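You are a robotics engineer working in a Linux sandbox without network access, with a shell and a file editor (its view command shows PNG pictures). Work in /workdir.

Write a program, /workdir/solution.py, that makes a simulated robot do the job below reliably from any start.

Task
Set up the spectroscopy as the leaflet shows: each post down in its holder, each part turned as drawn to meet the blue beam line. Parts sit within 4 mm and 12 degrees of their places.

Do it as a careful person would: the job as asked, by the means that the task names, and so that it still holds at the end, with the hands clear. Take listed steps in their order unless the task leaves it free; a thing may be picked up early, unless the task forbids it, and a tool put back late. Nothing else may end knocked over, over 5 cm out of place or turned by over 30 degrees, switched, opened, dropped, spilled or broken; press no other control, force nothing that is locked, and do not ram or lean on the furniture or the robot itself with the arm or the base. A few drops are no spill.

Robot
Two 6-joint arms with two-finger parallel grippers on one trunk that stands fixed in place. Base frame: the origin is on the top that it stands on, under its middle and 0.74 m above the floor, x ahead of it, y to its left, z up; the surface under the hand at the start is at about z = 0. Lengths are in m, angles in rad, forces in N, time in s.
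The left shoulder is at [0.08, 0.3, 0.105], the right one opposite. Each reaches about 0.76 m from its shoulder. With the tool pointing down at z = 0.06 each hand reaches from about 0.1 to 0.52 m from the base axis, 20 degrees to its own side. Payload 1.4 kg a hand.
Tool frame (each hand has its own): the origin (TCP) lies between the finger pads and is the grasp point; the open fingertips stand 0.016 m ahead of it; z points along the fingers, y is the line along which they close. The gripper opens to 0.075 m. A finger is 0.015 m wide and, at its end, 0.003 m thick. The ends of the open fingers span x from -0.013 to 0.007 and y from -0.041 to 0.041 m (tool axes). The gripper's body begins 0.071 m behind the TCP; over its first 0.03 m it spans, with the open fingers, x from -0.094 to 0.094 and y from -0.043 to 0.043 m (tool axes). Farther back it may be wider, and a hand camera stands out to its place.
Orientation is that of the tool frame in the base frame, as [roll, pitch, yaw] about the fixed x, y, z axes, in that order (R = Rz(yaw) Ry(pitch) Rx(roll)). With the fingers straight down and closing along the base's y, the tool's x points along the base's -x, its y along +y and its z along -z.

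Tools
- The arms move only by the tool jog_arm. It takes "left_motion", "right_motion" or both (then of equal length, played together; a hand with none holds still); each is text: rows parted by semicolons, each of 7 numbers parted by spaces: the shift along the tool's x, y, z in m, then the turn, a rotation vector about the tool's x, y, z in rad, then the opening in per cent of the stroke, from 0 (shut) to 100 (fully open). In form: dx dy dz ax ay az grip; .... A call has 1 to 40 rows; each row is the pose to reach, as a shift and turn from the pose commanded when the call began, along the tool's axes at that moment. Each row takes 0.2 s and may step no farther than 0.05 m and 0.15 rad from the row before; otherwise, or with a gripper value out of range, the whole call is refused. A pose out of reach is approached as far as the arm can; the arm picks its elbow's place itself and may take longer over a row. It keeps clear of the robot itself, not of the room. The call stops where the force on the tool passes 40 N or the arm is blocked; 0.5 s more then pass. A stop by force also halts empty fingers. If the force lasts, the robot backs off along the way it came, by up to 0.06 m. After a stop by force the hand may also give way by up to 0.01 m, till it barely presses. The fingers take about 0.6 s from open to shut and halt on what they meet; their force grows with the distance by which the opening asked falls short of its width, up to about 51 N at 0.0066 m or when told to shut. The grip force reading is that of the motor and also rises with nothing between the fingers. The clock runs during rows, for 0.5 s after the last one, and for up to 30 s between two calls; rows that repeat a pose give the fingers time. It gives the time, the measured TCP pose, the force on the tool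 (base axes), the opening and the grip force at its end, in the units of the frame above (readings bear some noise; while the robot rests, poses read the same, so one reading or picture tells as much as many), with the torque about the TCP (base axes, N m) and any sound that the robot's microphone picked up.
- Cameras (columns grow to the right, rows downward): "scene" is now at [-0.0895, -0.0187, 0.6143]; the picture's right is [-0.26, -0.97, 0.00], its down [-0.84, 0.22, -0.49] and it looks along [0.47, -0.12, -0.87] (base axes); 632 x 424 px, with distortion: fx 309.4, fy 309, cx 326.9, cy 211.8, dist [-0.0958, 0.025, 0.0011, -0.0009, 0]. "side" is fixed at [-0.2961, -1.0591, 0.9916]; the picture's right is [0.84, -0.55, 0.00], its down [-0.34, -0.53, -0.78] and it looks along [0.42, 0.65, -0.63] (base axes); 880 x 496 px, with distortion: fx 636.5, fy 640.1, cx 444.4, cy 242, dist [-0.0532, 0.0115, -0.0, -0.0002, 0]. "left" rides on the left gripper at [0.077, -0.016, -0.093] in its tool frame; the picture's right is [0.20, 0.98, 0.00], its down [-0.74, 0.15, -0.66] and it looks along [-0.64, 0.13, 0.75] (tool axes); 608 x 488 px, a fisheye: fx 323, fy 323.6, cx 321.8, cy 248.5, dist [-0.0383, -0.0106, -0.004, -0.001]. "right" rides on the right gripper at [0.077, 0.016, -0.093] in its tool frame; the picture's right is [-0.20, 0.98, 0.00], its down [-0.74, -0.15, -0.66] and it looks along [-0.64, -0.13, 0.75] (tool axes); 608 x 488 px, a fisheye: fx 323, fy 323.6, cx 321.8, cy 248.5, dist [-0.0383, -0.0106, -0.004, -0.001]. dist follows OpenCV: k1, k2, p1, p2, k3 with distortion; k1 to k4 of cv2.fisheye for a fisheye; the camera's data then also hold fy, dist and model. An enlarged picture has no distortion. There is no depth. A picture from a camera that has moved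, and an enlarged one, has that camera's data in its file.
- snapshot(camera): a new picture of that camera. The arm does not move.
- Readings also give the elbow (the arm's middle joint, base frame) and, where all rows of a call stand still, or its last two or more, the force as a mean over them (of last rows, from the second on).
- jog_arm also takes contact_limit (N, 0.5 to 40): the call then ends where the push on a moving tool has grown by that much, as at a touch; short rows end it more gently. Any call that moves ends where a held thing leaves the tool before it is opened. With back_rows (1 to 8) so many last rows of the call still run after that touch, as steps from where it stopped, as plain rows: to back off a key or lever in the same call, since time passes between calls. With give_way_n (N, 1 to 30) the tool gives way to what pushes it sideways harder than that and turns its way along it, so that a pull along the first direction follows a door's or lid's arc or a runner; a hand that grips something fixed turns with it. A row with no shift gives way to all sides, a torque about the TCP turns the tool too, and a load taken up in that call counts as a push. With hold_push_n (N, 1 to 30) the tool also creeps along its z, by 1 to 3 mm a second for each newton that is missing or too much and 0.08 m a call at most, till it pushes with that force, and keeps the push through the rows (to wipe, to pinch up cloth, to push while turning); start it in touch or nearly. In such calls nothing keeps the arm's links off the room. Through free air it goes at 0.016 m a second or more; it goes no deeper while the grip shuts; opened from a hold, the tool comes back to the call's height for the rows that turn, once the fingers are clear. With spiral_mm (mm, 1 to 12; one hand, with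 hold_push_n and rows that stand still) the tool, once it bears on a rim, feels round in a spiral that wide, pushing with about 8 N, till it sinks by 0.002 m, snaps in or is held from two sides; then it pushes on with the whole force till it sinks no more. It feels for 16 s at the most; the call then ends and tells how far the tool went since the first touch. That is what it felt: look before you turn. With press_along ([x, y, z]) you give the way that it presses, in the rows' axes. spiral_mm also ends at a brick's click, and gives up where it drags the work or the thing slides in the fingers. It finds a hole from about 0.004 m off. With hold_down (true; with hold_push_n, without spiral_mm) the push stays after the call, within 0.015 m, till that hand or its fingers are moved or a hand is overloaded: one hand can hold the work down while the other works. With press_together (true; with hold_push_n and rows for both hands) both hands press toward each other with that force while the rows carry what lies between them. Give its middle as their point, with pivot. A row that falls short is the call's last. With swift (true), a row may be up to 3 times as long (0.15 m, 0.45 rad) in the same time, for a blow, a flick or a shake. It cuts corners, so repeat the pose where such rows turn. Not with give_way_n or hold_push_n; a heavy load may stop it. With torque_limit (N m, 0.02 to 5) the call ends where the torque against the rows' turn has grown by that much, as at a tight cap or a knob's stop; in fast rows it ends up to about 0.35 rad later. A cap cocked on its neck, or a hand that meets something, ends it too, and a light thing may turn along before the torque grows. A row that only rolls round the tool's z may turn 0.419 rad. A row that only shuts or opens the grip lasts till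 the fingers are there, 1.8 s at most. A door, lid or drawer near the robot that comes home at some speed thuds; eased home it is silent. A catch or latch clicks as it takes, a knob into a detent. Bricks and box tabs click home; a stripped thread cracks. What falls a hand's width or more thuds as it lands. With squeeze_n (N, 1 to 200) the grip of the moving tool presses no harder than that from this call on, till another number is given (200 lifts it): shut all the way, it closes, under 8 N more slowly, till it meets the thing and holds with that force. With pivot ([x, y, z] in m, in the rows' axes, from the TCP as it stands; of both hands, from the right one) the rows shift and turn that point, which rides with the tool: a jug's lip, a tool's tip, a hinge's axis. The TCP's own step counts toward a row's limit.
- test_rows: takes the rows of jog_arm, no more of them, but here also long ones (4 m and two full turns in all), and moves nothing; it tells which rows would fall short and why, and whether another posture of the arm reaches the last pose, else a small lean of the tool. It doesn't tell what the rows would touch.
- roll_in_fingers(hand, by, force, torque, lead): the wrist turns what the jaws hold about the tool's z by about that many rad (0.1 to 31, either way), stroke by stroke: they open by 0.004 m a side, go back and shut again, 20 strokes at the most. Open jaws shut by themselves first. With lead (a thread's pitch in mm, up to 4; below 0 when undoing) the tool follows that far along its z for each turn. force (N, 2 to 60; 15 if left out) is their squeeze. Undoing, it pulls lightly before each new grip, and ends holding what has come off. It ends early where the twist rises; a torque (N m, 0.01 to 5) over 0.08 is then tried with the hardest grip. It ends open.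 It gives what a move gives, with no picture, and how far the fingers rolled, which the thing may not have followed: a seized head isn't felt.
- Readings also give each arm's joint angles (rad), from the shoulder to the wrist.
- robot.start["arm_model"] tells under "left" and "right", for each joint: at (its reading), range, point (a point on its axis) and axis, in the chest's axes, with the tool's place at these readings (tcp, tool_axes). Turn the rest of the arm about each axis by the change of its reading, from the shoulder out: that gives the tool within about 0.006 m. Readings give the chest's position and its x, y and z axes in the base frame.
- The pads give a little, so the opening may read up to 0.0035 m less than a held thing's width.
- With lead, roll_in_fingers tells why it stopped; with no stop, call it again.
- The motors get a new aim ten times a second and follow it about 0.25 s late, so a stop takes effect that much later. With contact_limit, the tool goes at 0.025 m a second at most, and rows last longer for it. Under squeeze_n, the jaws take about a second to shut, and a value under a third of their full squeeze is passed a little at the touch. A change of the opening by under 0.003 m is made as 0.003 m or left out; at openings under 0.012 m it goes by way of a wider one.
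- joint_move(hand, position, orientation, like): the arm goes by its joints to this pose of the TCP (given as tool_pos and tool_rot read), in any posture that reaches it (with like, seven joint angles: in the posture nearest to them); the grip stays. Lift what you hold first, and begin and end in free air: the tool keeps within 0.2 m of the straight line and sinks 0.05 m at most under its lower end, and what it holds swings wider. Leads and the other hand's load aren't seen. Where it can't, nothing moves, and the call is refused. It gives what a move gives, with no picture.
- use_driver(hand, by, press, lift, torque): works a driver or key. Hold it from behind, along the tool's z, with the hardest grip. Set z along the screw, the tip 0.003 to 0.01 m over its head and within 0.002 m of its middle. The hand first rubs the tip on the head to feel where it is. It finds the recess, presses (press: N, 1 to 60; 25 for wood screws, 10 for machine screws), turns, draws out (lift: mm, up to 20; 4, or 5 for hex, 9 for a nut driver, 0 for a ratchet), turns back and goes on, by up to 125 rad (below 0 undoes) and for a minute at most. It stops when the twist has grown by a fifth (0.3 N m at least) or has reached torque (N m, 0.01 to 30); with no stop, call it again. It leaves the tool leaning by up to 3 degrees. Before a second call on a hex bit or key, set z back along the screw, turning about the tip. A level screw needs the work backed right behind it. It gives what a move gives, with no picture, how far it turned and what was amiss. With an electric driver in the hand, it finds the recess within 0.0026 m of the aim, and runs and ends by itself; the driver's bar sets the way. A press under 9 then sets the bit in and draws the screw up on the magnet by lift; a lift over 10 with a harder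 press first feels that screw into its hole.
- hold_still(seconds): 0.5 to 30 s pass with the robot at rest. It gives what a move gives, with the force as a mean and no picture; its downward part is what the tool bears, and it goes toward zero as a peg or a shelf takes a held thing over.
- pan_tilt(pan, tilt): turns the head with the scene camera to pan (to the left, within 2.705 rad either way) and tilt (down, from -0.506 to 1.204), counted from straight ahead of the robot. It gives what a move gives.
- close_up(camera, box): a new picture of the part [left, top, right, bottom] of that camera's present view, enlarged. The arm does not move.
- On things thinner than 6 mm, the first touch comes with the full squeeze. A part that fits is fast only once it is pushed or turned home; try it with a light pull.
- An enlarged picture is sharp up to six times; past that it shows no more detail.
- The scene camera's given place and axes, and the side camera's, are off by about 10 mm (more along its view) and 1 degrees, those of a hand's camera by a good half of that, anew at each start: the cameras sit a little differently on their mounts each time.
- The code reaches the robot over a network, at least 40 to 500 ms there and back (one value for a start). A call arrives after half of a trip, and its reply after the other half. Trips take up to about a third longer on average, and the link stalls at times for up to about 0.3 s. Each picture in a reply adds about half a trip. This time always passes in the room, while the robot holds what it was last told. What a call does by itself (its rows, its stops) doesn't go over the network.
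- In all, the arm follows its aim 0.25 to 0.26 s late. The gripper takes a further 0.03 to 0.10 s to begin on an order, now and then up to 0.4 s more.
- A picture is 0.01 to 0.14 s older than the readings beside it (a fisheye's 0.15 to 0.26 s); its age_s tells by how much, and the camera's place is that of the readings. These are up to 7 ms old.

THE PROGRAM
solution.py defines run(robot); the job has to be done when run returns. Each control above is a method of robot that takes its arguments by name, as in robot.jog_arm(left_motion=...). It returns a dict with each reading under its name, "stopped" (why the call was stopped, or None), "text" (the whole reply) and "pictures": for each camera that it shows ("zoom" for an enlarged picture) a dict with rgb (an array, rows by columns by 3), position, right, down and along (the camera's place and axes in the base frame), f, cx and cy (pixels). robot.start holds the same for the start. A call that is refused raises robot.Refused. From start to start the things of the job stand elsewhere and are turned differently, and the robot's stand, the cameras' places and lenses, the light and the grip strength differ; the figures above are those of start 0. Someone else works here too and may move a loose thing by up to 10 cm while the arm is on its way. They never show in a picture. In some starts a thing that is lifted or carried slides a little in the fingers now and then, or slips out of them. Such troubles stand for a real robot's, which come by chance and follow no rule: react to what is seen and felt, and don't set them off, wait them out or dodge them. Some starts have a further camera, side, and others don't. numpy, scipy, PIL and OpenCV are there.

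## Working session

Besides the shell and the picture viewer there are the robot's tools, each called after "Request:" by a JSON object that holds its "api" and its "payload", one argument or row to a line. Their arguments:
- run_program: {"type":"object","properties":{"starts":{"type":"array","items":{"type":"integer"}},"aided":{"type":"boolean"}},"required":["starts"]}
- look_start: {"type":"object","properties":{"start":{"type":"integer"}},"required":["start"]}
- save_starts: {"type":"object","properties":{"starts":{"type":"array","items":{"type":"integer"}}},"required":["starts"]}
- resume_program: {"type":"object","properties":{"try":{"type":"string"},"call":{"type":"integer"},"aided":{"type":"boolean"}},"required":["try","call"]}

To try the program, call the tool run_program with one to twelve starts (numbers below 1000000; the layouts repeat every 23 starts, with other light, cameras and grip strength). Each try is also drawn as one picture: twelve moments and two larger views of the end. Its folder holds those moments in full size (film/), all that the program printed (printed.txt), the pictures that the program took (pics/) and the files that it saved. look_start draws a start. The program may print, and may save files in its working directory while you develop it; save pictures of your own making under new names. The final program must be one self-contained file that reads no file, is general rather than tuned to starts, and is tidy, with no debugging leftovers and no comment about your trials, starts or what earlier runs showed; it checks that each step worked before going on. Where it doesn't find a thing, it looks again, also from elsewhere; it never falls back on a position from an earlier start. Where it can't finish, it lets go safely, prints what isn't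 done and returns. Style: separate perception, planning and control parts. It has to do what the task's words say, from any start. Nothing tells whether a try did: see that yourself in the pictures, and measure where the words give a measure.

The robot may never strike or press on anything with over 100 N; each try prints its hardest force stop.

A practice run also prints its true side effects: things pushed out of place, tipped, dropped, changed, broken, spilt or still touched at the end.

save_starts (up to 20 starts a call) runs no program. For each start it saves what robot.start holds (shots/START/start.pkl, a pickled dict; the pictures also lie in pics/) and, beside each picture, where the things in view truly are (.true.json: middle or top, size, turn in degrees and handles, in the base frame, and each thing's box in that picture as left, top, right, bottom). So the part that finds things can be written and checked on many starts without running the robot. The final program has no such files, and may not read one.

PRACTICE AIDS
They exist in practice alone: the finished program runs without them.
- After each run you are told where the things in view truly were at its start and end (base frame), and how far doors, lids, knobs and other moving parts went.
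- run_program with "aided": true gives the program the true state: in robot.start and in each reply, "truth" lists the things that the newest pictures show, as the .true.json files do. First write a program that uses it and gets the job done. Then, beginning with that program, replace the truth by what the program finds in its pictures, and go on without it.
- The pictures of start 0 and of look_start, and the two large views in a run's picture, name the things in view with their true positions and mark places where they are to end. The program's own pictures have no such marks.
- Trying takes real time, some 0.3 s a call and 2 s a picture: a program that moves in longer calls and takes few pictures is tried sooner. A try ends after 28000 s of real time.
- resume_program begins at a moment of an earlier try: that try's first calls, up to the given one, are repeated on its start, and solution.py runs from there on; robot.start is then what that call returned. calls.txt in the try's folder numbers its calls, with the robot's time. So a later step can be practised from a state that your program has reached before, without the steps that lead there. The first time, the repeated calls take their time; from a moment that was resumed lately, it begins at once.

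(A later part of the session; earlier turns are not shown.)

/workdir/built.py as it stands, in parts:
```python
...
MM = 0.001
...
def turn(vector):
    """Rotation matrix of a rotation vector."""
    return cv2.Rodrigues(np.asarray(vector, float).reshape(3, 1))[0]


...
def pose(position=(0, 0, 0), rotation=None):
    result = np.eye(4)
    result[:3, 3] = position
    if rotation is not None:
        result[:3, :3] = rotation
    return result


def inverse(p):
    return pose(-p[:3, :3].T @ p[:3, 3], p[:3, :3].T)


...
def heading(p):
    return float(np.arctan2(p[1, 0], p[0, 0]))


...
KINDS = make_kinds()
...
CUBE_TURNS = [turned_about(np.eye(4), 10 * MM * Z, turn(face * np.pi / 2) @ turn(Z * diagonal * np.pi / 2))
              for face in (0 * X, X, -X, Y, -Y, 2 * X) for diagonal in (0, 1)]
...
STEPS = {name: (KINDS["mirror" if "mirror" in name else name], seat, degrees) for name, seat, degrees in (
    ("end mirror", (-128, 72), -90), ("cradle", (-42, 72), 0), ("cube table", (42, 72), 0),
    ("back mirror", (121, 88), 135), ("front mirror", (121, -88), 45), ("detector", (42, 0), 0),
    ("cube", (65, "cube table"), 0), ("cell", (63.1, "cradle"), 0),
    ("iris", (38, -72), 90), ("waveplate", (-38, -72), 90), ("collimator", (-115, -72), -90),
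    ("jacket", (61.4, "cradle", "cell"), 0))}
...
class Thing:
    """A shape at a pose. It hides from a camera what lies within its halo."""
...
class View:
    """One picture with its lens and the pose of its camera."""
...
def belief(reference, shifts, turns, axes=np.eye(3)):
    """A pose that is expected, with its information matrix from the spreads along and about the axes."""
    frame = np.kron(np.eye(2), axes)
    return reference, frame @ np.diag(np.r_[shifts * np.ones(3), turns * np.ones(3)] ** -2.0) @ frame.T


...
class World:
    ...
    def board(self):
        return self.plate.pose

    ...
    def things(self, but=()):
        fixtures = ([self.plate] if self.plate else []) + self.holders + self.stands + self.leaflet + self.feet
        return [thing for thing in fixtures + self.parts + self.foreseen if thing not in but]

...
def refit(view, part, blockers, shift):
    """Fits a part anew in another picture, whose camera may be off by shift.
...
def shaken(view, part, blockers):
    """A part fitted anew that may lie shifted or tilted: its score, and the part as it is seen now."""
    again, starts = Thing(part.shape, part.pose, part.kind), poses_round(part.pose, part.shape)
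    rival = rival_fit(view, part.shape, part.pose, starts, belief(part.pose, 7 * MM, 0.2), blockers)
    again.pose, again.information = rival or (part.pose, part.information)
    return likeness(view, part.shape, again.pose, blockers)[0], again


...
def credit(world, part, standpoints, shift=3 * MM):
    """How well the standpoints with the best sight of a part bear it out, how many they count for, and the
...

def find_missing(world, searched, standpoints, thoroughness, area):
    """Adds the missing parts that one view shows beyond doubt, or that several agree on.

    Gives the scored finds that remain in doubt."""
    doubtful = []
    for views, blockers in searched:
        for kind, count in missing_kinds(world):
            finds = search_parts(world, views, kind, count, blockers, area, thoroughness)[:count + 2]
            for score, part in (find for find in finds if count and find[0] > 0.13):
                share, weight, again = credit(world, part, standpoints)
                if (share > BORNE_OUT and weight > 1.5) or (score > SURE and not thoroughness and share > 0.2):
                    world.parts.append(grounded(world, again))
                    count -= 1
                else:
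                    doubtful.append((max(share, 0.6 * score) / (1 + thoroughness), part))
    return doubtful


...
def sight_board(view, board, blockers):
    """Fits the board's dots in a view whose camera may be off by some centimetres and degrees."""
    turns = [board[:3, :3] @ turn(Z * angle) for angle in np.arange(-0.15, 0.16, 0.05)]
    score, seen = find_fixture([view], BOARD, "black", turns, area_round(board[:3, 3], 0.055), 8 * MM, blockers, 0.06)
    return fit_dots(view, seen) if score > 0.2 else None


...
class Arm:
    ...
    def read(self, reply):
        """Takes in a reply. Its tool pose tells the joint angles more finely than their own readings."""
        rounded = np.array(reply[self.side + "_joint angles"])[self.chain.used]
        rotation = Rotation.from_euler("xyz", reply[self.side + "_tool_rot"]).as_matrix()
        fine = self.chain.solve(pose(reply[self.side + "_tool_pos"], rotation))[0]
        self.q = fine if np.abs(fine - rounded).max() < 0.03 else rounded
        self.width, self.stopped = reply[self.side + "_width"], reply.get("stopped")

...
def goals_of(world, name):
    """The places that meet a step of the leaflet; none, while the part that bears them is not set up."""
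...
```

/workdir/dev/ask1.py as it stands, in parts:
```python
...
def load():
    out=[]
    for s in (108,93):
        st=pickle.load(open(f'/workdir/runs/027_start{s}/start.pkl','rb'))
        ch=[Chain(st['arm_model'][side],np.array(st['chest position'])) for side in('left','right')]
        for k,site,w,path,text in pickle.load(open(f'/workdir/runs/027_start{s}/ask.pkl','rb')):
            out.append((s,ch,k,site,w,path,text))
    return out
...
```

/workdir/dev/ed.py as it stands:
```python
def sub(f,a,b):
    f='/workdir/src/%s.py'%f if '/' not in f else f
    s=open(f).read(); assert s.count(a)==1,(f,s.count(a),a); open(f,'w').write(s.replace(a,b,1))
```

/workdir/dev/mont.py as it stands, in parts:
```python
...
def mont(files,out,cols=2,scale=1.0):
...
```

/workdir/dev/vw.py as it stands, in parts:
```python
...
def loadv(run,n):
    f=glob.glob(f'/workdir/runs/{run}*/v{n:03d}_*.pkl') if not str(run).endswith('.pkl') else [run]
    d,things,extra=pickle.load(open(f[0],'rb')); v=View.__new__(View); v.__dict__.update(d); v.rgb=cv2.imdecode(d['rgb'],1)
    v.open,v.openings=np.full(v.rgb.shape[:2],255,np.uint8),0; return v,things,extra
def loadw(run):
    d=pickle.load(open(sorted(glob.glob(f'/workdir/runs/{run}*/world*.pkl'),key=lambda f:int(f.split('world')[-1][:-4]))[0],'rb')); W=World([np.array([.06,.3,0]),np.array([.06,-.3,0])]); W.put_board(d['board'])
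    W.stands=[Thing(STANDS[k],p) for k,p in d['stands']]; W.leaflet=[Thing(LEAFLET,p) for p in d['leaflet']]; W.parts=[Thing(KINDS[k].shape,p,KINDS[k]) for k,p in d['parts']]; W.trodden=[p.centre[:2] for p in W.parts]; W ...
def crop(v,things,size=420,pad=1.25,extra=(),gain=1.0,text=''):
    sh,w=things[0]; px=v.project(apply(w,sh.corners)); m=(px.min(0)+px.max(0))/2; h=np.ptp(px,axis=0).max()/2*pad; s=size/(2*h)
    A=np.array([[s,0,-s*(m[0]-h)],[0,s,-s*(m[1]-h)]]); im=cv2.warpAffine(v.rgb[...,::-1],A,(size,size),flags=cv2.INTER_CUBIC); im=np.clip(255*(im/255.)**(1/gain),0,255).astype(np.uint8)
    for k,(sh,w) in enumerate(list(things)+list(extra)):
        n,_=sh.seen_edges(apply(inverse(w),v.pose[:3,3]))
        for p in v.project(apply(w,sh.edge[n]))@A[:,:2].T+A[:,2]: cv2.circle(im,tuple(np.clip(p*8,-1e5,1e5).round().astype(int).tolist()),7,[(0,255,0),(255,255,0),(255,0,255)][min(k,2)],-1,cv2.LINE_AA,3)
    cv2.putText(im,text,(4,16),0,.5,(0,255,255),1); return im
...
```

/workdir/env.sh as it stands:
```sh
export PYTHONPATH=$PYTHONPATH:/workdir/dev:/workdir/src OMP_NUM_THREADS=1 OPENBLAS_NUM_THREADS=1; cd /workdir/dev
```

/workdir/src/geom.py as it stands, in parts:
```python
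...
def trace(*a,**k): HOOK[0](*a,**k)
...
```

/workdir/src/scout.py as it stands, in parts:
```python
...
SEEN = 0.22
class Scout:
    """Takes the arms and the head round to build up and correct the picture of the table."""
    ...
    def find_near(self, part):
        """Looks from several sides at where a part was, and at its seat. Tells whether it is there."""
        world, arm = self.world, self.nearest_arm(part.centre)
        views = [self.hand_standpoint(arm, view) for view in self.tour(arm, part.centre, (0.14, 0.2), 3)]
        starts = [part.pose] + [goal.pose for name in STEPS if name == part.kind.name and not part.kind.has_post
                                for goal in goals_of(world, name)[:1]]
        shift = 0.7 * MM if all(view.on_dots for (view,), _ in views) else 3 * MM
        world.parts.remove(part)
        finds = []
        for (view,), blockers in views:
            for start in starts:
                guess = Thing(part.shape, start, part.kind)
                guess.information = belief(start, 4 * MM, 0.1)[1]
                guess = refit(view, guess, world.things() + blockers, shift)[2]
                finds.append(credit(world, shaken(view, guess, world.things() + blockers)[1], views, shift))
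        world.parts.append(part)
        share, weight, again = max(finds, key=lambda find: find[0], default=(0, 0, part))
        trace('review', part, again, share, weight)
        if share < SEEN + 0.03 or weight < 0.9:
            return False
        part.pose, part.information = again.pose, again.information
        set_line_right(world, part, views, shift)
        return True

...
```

View /workdir/pics/a.png

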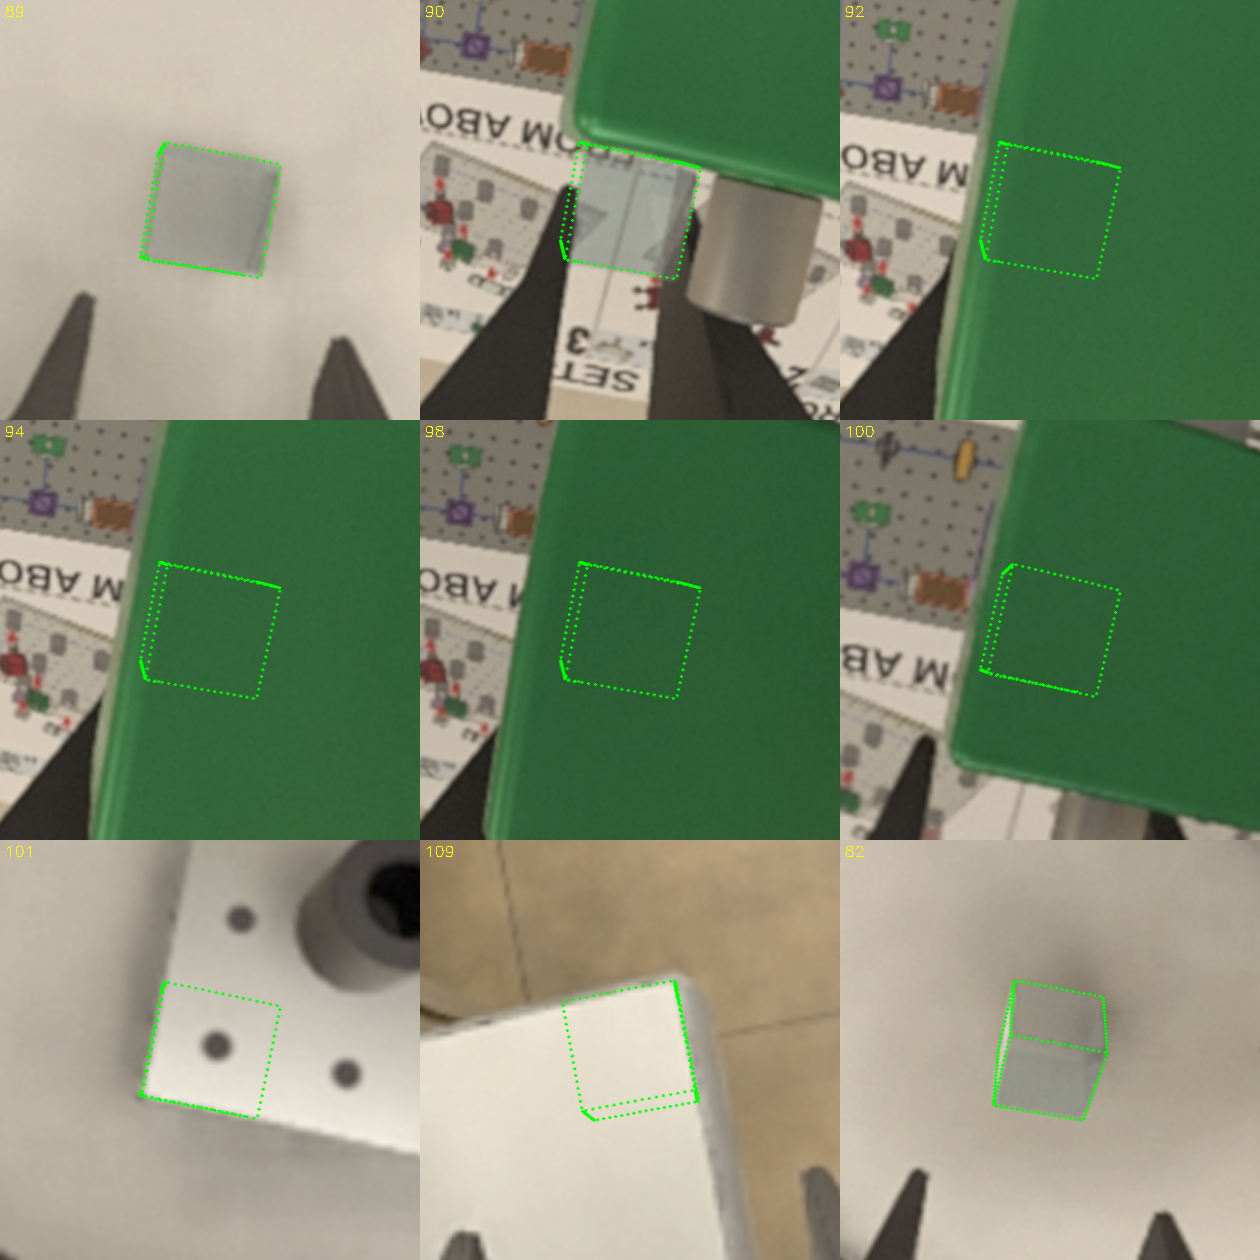

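```bash
cd /workdir; . ./env.sh; cat ../src/goals.py; grep -n "CUBE_TURNS" -B1 -A3 ../src/parts.py; grep -n '"cube"' -A6 ../src/parts.py | head -30; grep -h "PLAN \(cube\|cell\|jacket\) [0-9]" ../runs/03[0-8]_*/log.txt | grep -o "PLAN [a-z]* \|lean [0-9]*/[0-9]* goal" | paste - - | awk '{split($4,a,"/"); k=$2" "int(a[2]/10)*10; c[k]++} END{for(k in c) print k,c[k]}' | sort; grep -n "def rival_fit" -A16 ../src/fit.py; grep -n "def likeness" -A28 ../src/fit.py
```

```text
from plan import *
#--
# ======================================================================
# Planning, part 3: what the leaflet asks for
# ======================================================================

def nearest_twin(part, wanted):
    """Among the poses that look the same as a part's, the one nearest to a wanted pose."""
    where = min((part.pose @ twin for twin in part.kind.symmetries), key=lambda p: gap(p, wanted)[1])
    if part.kind.name == "cell":
        roll = turn_vector(inverse(where) @ wanted)[0]
        where = where @ turned_about(np.eye(4), part.shape.middle, turn(X * roll))
    return where


def misfit(part, goal):
    """How far a part is from a goal, as a share of what is aimed at, which is well inside the task's limits."""
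    error = pose_error(nearest_twin(part, goal), goal, part.shape.middle)
    return max(np.linalg.norm(error[:2]) / (3 * MM), error[2] / (3 * MM), -error[2] / (6 * MM),
               np.linalg.norm(error[3:]) / 0.1)


def goals_of(world, name):
    """The places that meet a step of the leaflet; none, while the part that bears them is not set up."""
    kind, seat, degrees = STEPS[name]
    if kind.has_post:
        number = int(np.argmin(np.linalg.norm(HOLDERS - np.array(seat) * MM, axis=1)))
        return [Place(in_holder(world, number, np.radians(degrees)) @ twin, holder=number, final=True)
                for twin in kind.symmetries]
    carriers = [part_of(world, other, 2.0) for other in seat[1:]]
    if not all(carriers):
        return []
    period = 2 * np.pi / carriers[0].kind.fold
    drawn = heading(world.board) + np.radians(degrees) - heading(carriers[0].pose)
    where = carriers[0].pose @ pose(Z * seat[0] * MM, turn(Z * period * round(drawn / period)))
    where[2, 3] = HOLDER_FLOOR + seat[0] * MM
    return [Place(where @ twin, carriers=carriers, final=True) for twin in kind.symmetries]


def part_of(world, name, tolerance):
    """The part that meets a step of the leaflet, or None."""
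    return next((part for goal in goals_of(world, name)[:1] for part in world.parts
                 if part.kind is STEPS[name][0] and not part.held and misfit(part, goal.pose) < tolerance), None)
151-# The turns of the cube about its middle that put its line on each diagonal of each face.
152:CUBE_TURNS = [turned_about(np.eye(4), 10 * MM * Z, turn(face * np.pi / 2) @ turn(Z * diagonal * np.pi / 2))
153-              for face in (0 * X, X, -X, Y, -Y, 2 * X) for diagonal in (0, 1)]
154-
155-# The breadboard, with x to the right and y to the top of the leaflet's view from above.
144:        Kind("cube", cube_shape(), None, 2, cube_grips, 15, has_post=False),
145-        Kind("cell", cell_shape(), "gold", 2, cell_grips, 12, has_post=False),
146-        Kind("jacket", jacket_shape(), "orange", 2, jacket_grips, 20, has_post=False)]
147-    return {kind.name: kind for kind in kinds}
148-
149-
150-KINDS = make_kinds()
--
164:    ("cube", (65, "cube table"), 0), ("cell", (63.1, "cradle"), 0),
165-    ("iris", (38, -72), 90), ("waveplate", (-38, -72), 90), ("collimator", (-115, -72), -90),
166-    ("jacket", (61.4, "cradle", "cell"), 0))}
167-STAGES = [list(STEPS)[first:first + 4] for first in range(0, len(STEPS), 4)]
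168-HOLDERS = np.array([seat for kind, seat, _ in STEPS.values() if kind.has_post]) * MM
169-
170-PLATE = Shape([block((-150, 150), (-112.5, 112.5), (8, 20.7), "grey")], spacing=8 * MM)
cell 0 15
cell 10 59
cell 20 5
cell 30 6
cube 0 4
cube 10 47
cube 20 6
cube 30 2
cube 40 1
cube 50 2
jacket 0 9
jacket 10 50
jacket 20 12
jacket 30 10
jacket 40 1
136:def rival_fit(view, shape, where, starts, expected, blockers):
137-    """A fit from one of the starts that the picture bears out clearly better than the given pose, or None."""
138-    spread = edge_spread(view, shape, where)
139-    met, length = EdgeMatches(view, shape, where, 6 * spread, blockers).length_met(spread)
140-    least, best_gain, best = max(likeness(view, shape, where, blockers)[0], 0.25), 0.0, None
141-    for start in starts:
142-        fit = fit_pose(view, shape, start, [expected], blockers, 5 * MM)
143-        if likeness(view, shape, fit[0], blockers)[0] > least:
144-            error = np.linalg.norm(pose_error(fit[0], where, shape.middle).reshape(2, 3), axis=1)
145-            gain = (EdgeMatches(view, shape, fit[0], 6 * spread, blockers).length_met(spread)[0] - met) / (length + 1)
146-            gain -= min(0.03 + error @ (6, 0.35), 0.2)
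147-            if gain > best_gain:
148-                best_gain, best = gain, fit
149-    return best
122:def likeness(view, shape, where, blockers):
123-    """How well the picture bears a pose out, from 0 to 1, and the share of the shape that is in sight."""
124-    spread = edge_spread(view, shape, where)
125-    matches = EdgeMatches(view, shape, where, 6 * spread, blockers)
126-    numbers, slant = shape.seen_skin(apply(inverse(where), view.pose[:3, 3]))
127-    points = apply(where, shape.skin[numbers])
128-    weight = slant * PAINT_WEIGHTS[shape.skin_paint[numbers]] * ~hidden(view, points, blockers)
129-    colours = sample(layers(view)[0], view.project(points))
130-    fits = view.paints(colours[None])[shape.skin_paint[numbers], 0, np.arange(len(numbers))]
131-    glaring = (colours > 235).sum(1) > 1
132-    paint = float(np.maximum(fits, 0.6 * glaring) @ weight / (weight.sum() + 1e-9))
133-    return matches.share_met(spread) * paint * ramp(matches.in_sight, 0.05, 0.3), matches.in_sight
134-
135-
136-def rival_fit(view, shape, where, starts, expected, blockers):
137-    """A fit from one of the starts that the picture bears out clearly better than the given pose, or None."""
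138-    spread = edge_spread(view, shape, where)
139-    met, length = EdgeMatches(view, shape, where, 6 * spread, blockers).length_met(spread)
140-    least, best_gain, best = max(likeness(view, shape, where, blockers)[0], 0.25), 0.0, None
141-    for start in starts:
142-        fit = fit_pose(view, shape, start, [expected], blockers, 5 * MM)
143-        if likeness(view, shape, fit[0], blockers)[0] > least:
144-            error = np.linalg.norm(pose_error(fit[0], where, shape.middle).reshape(2, 3), axis=1)
145-            gain = (EdgeMatches(view, shape, fit[0], 6 * spread, blockers).length_met(spread)[0] - met) / (length + 1)
146-            gain -= min(0.03 + error @ (6, 0.35), 0.2)
147-            if gain > best_gain:
148-                best_gain, best = gain, fit
149-    return best
```

```bash
cd /workdir; awk '$2>1197 && $2<1221 && $4!="jog_arm" && $4!="test_rows"' runs/043_start142/calls.txt; awk '$2>1560 && $2<1582 && $4!="jog_arm" && $4!="test_rows"' runs/043_start176/calls.txt;  awk '$2>1492 && $2<1511 && $4!="jog_arm" && $4!="test_rows"' runs/043_start176/calls.txt; ls runs/043_start142/pics | wc -l; ls runs/043_start142/pics | sed -n '1,400p' | tr '\n' ' ' | tail -c 600; grep -n "def sight_board" -A22 src/*.py
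```

```text
728 1198.6 s snapshot
731 1205.7 s snapshot
734 1209.7 s snapshot
738 1219.3 s snapshot
975 1560.6 s snapshot
978 1565.4 s snapshot
981 1570.2 s snapshot
985 1579.7 s snapshot
935 1493.2 s snapshot
938 1498.3 s snapshot
942 1506.8 s snapshot
945 1510.6 s snapshot
914
g 1512_left.json 1512_left.png 1515_left.json 1515_left.png 1519_left.json 1519_left.png 1522_left.json 1522_left.png 1525_left.json 1525_left.png 1528_left.json 1528_left.png 152_left.json 152_left.png 1533_left.json 1533_left.png 1538_right.json 1538_right.png 1542_right.json 1542_right.png 1547_left.json 1547_left.png 1552_left.json 1552_left.png 1557_right.json 1557_right.png 1561_right.json 1561_right.png 1564_right.json 1564_right.png 1567_right.json 1567_right.png 1571_right.json 1571_right.png 1575_right.json 1575_right.png 1578_right.json 1578_right.png 1582_right.json 1582_right.png src/calib.py:12:def sight_board(view, board, blockers):
src/calib.py-13-    """Fits the board's dots in a view whose camera may be off by some centimetres and degrees."""
src/calib.py-14-    turns = [board[:3, :3] @ turn(Z * angle) for angle in np.arange(-0.15, 0.16, 0.05)]
src/calib.py-15-    score, seen = find_fixture([view], BOARD, "black", turns, area_round(board[:3, 3], 0.055), 8 * MM, blockers, 0.06)
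src/calib.py-16-    trace('calshot', score)
src/calib.py-17-    return fit_dots(view, seen) if score > 0.2 else None
src/calib.py-18-
src/calib.py-19-
src/calib.py-20-def calibrate_head(views, board, blockers):
src/calib.py-21-    """Gives the error of the scene camera's mount and the board's pose."""
src/calib.py-22-    for first in (True, False):
src/calib.py-23-        fits = [(view.lens and sight_board(view, board, blockers)) if first else fit_dots(view, board, 4 * MM)
src/calib.py-24-                for view in views]
src/calib.py-25-        sightings = [(view, *fit) for view, fit in zip(views, fits) if fit]
src/calib.py-26-        if not sightings:
src/calib.py-27-            raise Trouble("the breadboard's dots were not found")
src/calib.py-28-
src/calib.py-29-        def misses(x):
src/calib.py-30-            flat = pose((*x[6:8], 0), turn(Z * x[8]))
src/calib.py-31-            return np.concatenate([x[:6] / 0.012] + [
src/calib.py-32-                pose_error(view.stated @ nudge(x) @ local, flat, middle) / np.repeat([0.5 * MM, 0.003], 3)
src/calib.py-33-                for view, local, middle in sightings])
src/calib.py-34-
```

```bash
cd /workdir; . ./env.sh; python - <<'E'
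from ed import sub
sub('world','''def find_missing(world, searched, standpoints, thoroughness, area):
''','''def best_credit(world, part, starts, standpoints, shift):
    """The best credit that a part gets when it is fitted from each of the starts, in each standpoint's one view."""
    finds = []
    for (view,), blockers in standpoints:
        blockers = world.things() + blockers
        for start in starts:
            guess = Thing(part.shape, start, part.kind)
            guess.information = belief(start, 4 * MM, 0.1)[1]
            guess = shaken(view, refit(view, guess, blockers, shift)[2], blockers)[1]
            finds.append(credit(world, guess, standpoints, shift))
    return max(finds, key=lambda find: find[0], default=(0, 0, part))


def find_missing(world, searched, standpoints, thoroughness, area):
''')
s=open('/workdir/src/scout.py').read()
a=s[s.index('        starts = [part.pose] + [goal.pose for name'):s.index("        trace('review', part, again, share, weight)\n        if share < SEEN + 0.03")]
sub('scout',a,'''        seats = [goal.pose for name in STEPS if name == part.kind.name and not part.kind.has_post
                 for goal in goals_of(world, name)[:1]]
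        shift = 0.7 * MM if all(view.on_dots for (view,), _ in views) else 3 * MM
        world.parts.remove(part)
        find = best_credit(world, part, [part.pose] + seats, views, shift)
        if part.kind.name == "cube" and find[0] < 0.35:
            askew = [seat @ way for seat in seats for way in CUBE_ASKEW]
            find = max(find, best_credit(world, part, askew, views, shift), key=lambda find: find[0])
        world.parts.append(part)
        share, weight, again = find
''')
sub('parts','''              for face in (0 * X, X, -X, Y, -Y, 2 * X) for diagonal in (0, 1)]
''','''              for face in (0 * X, X, -X, Y, -Y, 2 * X) for diagonal in (0, 1)]
# Ways for it to sit wrongly in its seat or on the seat's rim, with its line on top or out of sight.
CUBE_ASKEW = [pose(Z * 4 * MM * (k % 4 > 0), turn(Z * k * np.pi / 8)) @ CUBE_TURNS[10 * (k > 7)] for k in range(1, 12)]
''')
E
cat > t23.py <<'E'
"""offline: find_near on saved pictures of a cube askew in its seat"""
from vw import *
from scout import *
import json,time
from PIL import Image
def pic(run,n):
    f=glob.glob(f'/workdir/runs/{run}/pics/{n:03d}_*.json')[0]; d=json.load(open(f)); d['rgb']=np.array(Image.open(f[:-5]+'.png').convert('RGB')); return View(d)
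ims=[]
for run,ns,vn in (('043_start142',(731,734,738),100),('043_start176',(978,981,985),124),('043_start176',(938,942,945),121)):
    W=loadw(run); W.parts=[]
    for name in list(STEPS)[:6]:
        k=STEPS[name][0]; W.parts.append(Thing(k.shape,goals_of(W,name)[0].pose,k))
    views=[]
    for n in ns:
        v=pic(run,n); fit=sight_board(v,W.board,[]); v.pose=W.board@inverse(fit[0]); v.on_dots=True; views.append(v)
    class A:
        pass
    S=Scout.__new__(Scout); S.world=W; S.nearest_arm=lambda p:None; S.tour=lambda *a:views; S.hand_standpoint=lambda a,v:([v],[])
    part=Thing(KINDS['cube'].shape,loadv(run,vn)[1][0][1],KINDS['cube']); W.parts.append(part); t0=time.process_time()
    HOOK[0]=lambda tag,*a: print('  ',tag,a[2:] if tag=='review' else np.round(a[0]*100)) if tag in('review','line') else None
    ok=S.find_near(part); print(run,ok,(part.centre*1e3).round(1),part.pose[:3,2].round(2),round(np.degrees(heading(inverse(W.board)@part.pose))),'%.0fs'%(time.process_time()-t0))
    ims+=[crop(v,[(part.shape,part.pose)],pad=2.2) for v in views]
mont(ims,'/workdir/pics/a.png',3)
E
python t23.py
```

```text
Traceback (most recent call last):
  File "/workdir/dev/t23.py", line 15, in <module>
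    v=pic(run,n); fit=sight_board(v,W.board,[]); v.pose=W.board@inverse(fit[0]); v.on_dots=True; views.append(v)
  File "/workdir/dev/t23.py", line 7, in pic
    f=glob.glob(f'/workdir/runs/{run}/pics/{n:03d}_*.json')[0]; d=json.load(open(f)); d['rgb']=np.array(Image.open(f[:-5]+'.png').convert('RGB')); return View(d)
      ~~~~~~~~~~~~~~~~~~~~~~~~~~~~~~~~~~~~~~~~~~~~~~~~~~~~~^^^
IndexError: list index out of range
```

View /workdir/pics/a.png

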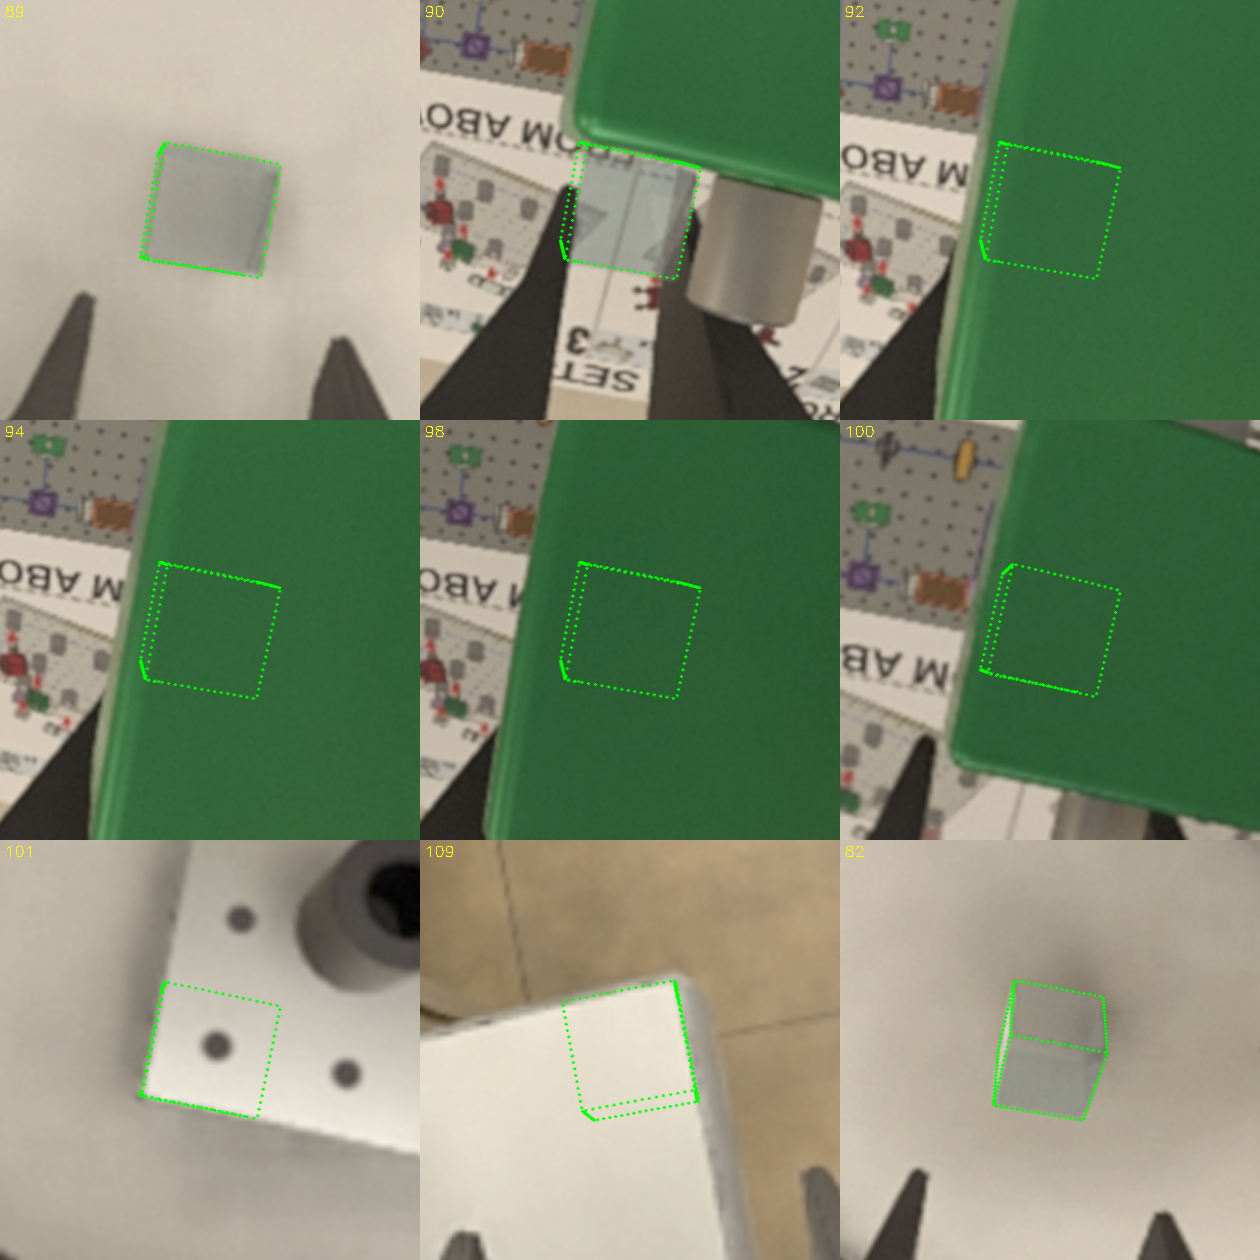

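```bash
cd /workdir; ls; cat env.sh; cat dev/t23.py; diff -ru src_bak16 src; wc -l src/*.py
```

```text
built.py
built_034.py
dev
env.sh
pics
runs
shots
solution.py
src
src_bak10
src_bak11
src_bak12
src_bak13
src_bak14
src_bak15
src_bak16
src_bak7
src_bak8
src_bak9
src_old
start0
export PYTHONPATH=$PYTHONPATH:/workdir/dev:/workdir/src OMP_NUM_THREADS=1 OPENBLAS_NUM_THREADS=1; cd /workdir/dev
"""offline: find_near on saved pictures of a cube askew in its seat"""
from vw import *
from scout import *
import json,time
from PIL import Image
def pic(run,n):
    f=glob.glob(f'/workdir/runs/{run}/pics/{n:03d}_*.json')[0]; d=json.load(open(f)); d['rgb']=np.array(Image.open(f[:-5]+'.png').convert('RGB')); return View(d)
ims=[]
for run,ns,vn in (('043_start142',(731,734,738),100),('043_start176',(978,981,985),124),('043_start176',(938,942,945),121)):
    W=loadw(run); W.parts=[]
    for name in list(STEPS)[:6]:
        k=STEPS[name][0]; W.parts.append(Thing(k.shape,goals_of(W,name)[0].pose,k))
    views=[]
    for n in ns:
        v=pic(run,n); fit=sight_board(v,W.board,[]); v.pose=W.board@inverse(fit[0]); v.on_dots=True; views.append(v)
    class A:
        pass
    S=Scout.__new__(Scout); S.world=W; S.nearest_arm=lambda p:None; S.tour=lambda *a:views; S.hand_standpoint=lambda a,v:([v],[])
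    part=Thing(KINDS['cube'].shape,loadv(run,vn)[1][0][1],KINDS['cube']); W.parts.append(part); t0=time.process_time()
    HOOK[0]=lambda tag,*a: print('  ',tag,a[2:] if tag=='review' else np.round(a[0]*100)) if tag in('review','line') else None
    ok=S.find_near(part); print(run,ok,(part.centre*1e3).round(1),part.pose[:3,2].round(2),round(np.degrees(heading(inverse(W.board)@part.pose))),'%.0fs'%(time.process_time()-t0))
    ims+=[crop(v,[(part.shape,part.pose)],pad=2.2) for v in views]
mont(ims,'/workdir/pics/a.png',3)
diff -ru src_bak16/parts.py src/parts.py
--- src_bak16/parts.py	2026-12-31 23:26:46.055860255 +0000
+++ src/parts.py	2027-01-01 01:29:08.717064477 +0000
@@ -151,6 +151,8 @@
 # The turns of the cube about its middle that put its line on each diagonal of each face.
 CUBE_TURNS = [turned_about(np.eye(4), 10 * MM * Z, turn(face * np.pi / 2) @ turn(Z * diagonal * np.pi / 2))
               for face in (0 * X, X, -X, Y, -Y, 2 * X) for diagonal in (0, 1)]
+# Ways for it to sit wrongly in its seat or on the seat's rim, with its line on top or out of sight.
+CUBE_ASKEW = [pose(Z * 4 * MM * (k % 4 > 0), turn(Z * k * np.pi / 8)) @ CUBE_TURNS[10 * (k > 7)] for k in range(1, 12)]
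 
 # The breadboard, with x to the right and y to the top of the leaflet's view from above.
 BOARD_TOP, HOLDER_TOP, HOLDER_FLOOR = 20.7 * MM, 55.7 * MM, 25.7 * MM
diff -ru src_bak16/scout.py src/scout.py
--- src_bak16/scout.py	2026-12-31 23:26:46.055813495 +0000
+++ src/scout.py	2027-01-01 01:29:08.716715746 +0000
@@ -167,19 +167,16 @@
         """Looks from several sides at where a part was, and at its seat. Tells whether it is there."""
         world, arm = self.world, self.nearest_arm(part.centre)
         views = [self.hand_standpoint(arm, view) for view in self.tour(arm, part.centre, (0.14, 0.2), 3)]
-        starts = [part.pose] + [goal.pose for name in STEPS if name == part.kind.name and not part.kind.has_post
-                                for goal in goals_of(world, name)[:1]]
+        seats = [goal.pose for name in STEPS if name == part.kind.name and not part.kind.has_post
+                 for goal in goals_of(world, name)[:1]]
         shift = 0.7 * MM if all(view.on_dots for (view,), _ in views) else 3 * MM
         world.parts.remove(part)
-        finds = []
-        for (view,), blockers in views:
-            for start in starts:
-                guess = Thing(part.shape, start, part.kind)
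-                guess.information = belief(start, 4 * MM, 0.1)[1]
-                guess = refit(view, guess, world.things() + blockers, shift)[2]
-                finds.append(credit(world, shaken(view, guess, world.things() + blockers)[1], views, shift))
+        find = best_credit(world, part, [part.pose] + seats, views, shift)
+        if part.kind.name == "cube" and find[0] < 0.35:
+            askew = [seat @ way for seat in seats for way in CUBE_ASKEW]
+            find = max(find, best_credit(world, part, askew, views, shift), key=lambda find: find[0])
         world.parts.append(part)
-        share, weight, again = max(finds, key=lambda find: find[0], default=(0, 0, part))
+        share, weight, again = find
         trace('review', part, again, share, weight)
         if share < SEEN + 0.03 or weight < 0.9:
             return False
diff -ru src_bak16/world.py src/world.py
--- src_bak16/world.py	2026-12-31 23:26:46.055732485 +0000
+++ src/world.py	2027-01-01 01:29:08.716415386 +0000
@@ -343,6 +343,19 @@
     return total / (weights + 0.25), weights, part
 
 
+def best_credit(world, part, starts, standpoints, shift):
+    """The best credit that a part gets when it is fitted from each of the starts, in each standpoint's one view."""
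+    finds = []
+    for (view,), blockers in standpoints:
+        blockers = world.things() + blockers
+        for start in starts:
+            guess = Thing(part.shape, start, part.kind)
+            guess.information = belief(start, 4 * MM, 0.1)[1]
+            guess = shaken(view, refit(view, guess, blockers, shift)[2], blockers)[1]
+            finds.append(credit(world, guess, standpoints, shift))
+    return max(finds, key=lambda find: find[0], default=(0, 0, part))
+
+
 def find_missing(world, searched, standpoints, thoroughness, area):
     """Adds the missing parts that one view shows beyond doubt, or that several agree on.
 
   232 src/arm.py
    87 src/body.py
   115 src/calib.py
   149 src/fit.py
   139 src/geom.py
    43 src/goals.py
   266 src/hands.py
   183 src/job.py
    70 src/kin.py
   200 src/parts.py
   319 src/plan.py
   322 src/scout.py
   102 src/search.py
   181 src/shape.py
   160 src/space.py
   175 src/view.py
   375 src/world.py
  3118 total
```

```bash
cd /workdir; ls runs | tail -12; ls runs/043_start142/pics | tail -40; ls runs/043_start176/pics | tail -40
```

```text
038_start180
038_start184
038_start185
038_start83
039_start185
040_start185
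041_start185
042_start185
043_start142
043_start153
043_start176
043_start185
911_zoom.json
911_zoom.png
912_zoom.json
912_zoom.png
915_left.json
915_left.png
918_left.json
918_left.png
921_left.json
921_left.png
925_left.json
925_left.png
928_left.json
928_left.png
932_left.json
932_left.png
937_right.json
937_right.png
940_right.json
940_right.png
943_right.json
943_right.png
948_right.json
948_right.png
951_right.json
951_right.png
955_right.json
955_right.png
965_right.json
965_right.png
972_right.json
972_right.png
975_right.json
975_right.png
980_right.json
980_right.png
990_right.json
990_right.png
995_right.json
995_right.png
925_scene.json
925_scene.png
926_zoom.json
926_zoom.png
927_zoom.json
927_zoom.png
928_zoom.json
928_zoom.png
930_scene.json
930_scene.png
931_zoom.json
931_zoom.png
932_zoom.json
932_zoom.png
933_zoom.json
933_zoom.png
936_right.json
936_right.png
940_right.json
940_right.png
948_right.json
948_right.png
951_right.json
951_right.png
956_right.json
956_right.png
962_right.json
962_right.png
969_right.json
969_right.png
971_right.json
971_right.png
980_right.json
980_right.png
991_right.json
991_right.png
994_right.json
994_right.png
998_right.json
998_right.png
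```

```bash
cd /workdir; ls runs/043_start142/pics | sort -n | awk -F_ '$1>=700 && $1<=760' | grep png | tr '\n' ' '; echo; grep -n snapshot runs/043_start142/calls.txt | awk -F: '$1>=715 && $1<=750' | cut -c1-120; echo;  ls runs/043_start176/pics | sort -n | awk -F_ '$1>=920 && $1<=1060' | grep png | tr '\n' ' '; grep -n snapshot runs/043_start176/calls.txt | awk -F: '$1>=930 && $1<=1000' | cut -c1-120
```

```text
700_left.png 705_left.png 707_left.png 718_left.png 723_left.png 728_left.png 737_left.png 740_left.png 749_left.png 751_left.png 760_left.png 
716:716 1175.8 s snapshot
720:720 1184.1 s snapshot
728:728 1198.6 s snapshot
731:731 1205.7 s snapshot
734:734 1209.7 s snapshot
738:738 1219.3 s snapshot
743:743 1230.0 s snapshot
748:748 1231.9 s snapshot

920_scene.png 921_zoom.png 922_zoom.png 923_zoom.png 925_scene.png 926_zoom.png 927_zoom.png 928_zoom.png 930_scene.png 931_zoom.png 932_zoom.png 933_zoom.png 936_right.png 940_right.png 948_right.png 951_right.png 956_right.png 962_right.png 969_right.png 971_right.png 980_right.png 991_right.png 994_right.png 998_right.png 1001_right.png 1006_left.png 1011_left.png 1022_left.png 1025_left.png 1032_left.png 1035_left.png 1038_left.png 1042_left.png 1046_scene.png 1047_zoom.png 1048_zoom.png 1049_zoom.png 1051_scene.png 1052_zoom.png 1053_zoom.png 1054_zoom.png 1056_scene.png 1057_zoom.png 1058_zoom.png 1059_zoom.png 935:935 1493.2 s snapshot
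938:938 1498.3 s snapshot
942:942 1506.8 s snapshot
945:945 1510.6 s snapshot
950:950 1523.1 s snapshot
955:955 1527.7 s snapshot
965:965 1546.6 s snapshot
968:968 1548.4 s snapshot
975:975 1560.6 s snapshot
978:978 1565.4 s snapshot
981:981 1570.2 s snapshot
985:985 1579.7 s snapshot
989:989 1587.2 s snapshot
994:994 1588.9 s snapshot
999:999 1590.6 s snapshot
```

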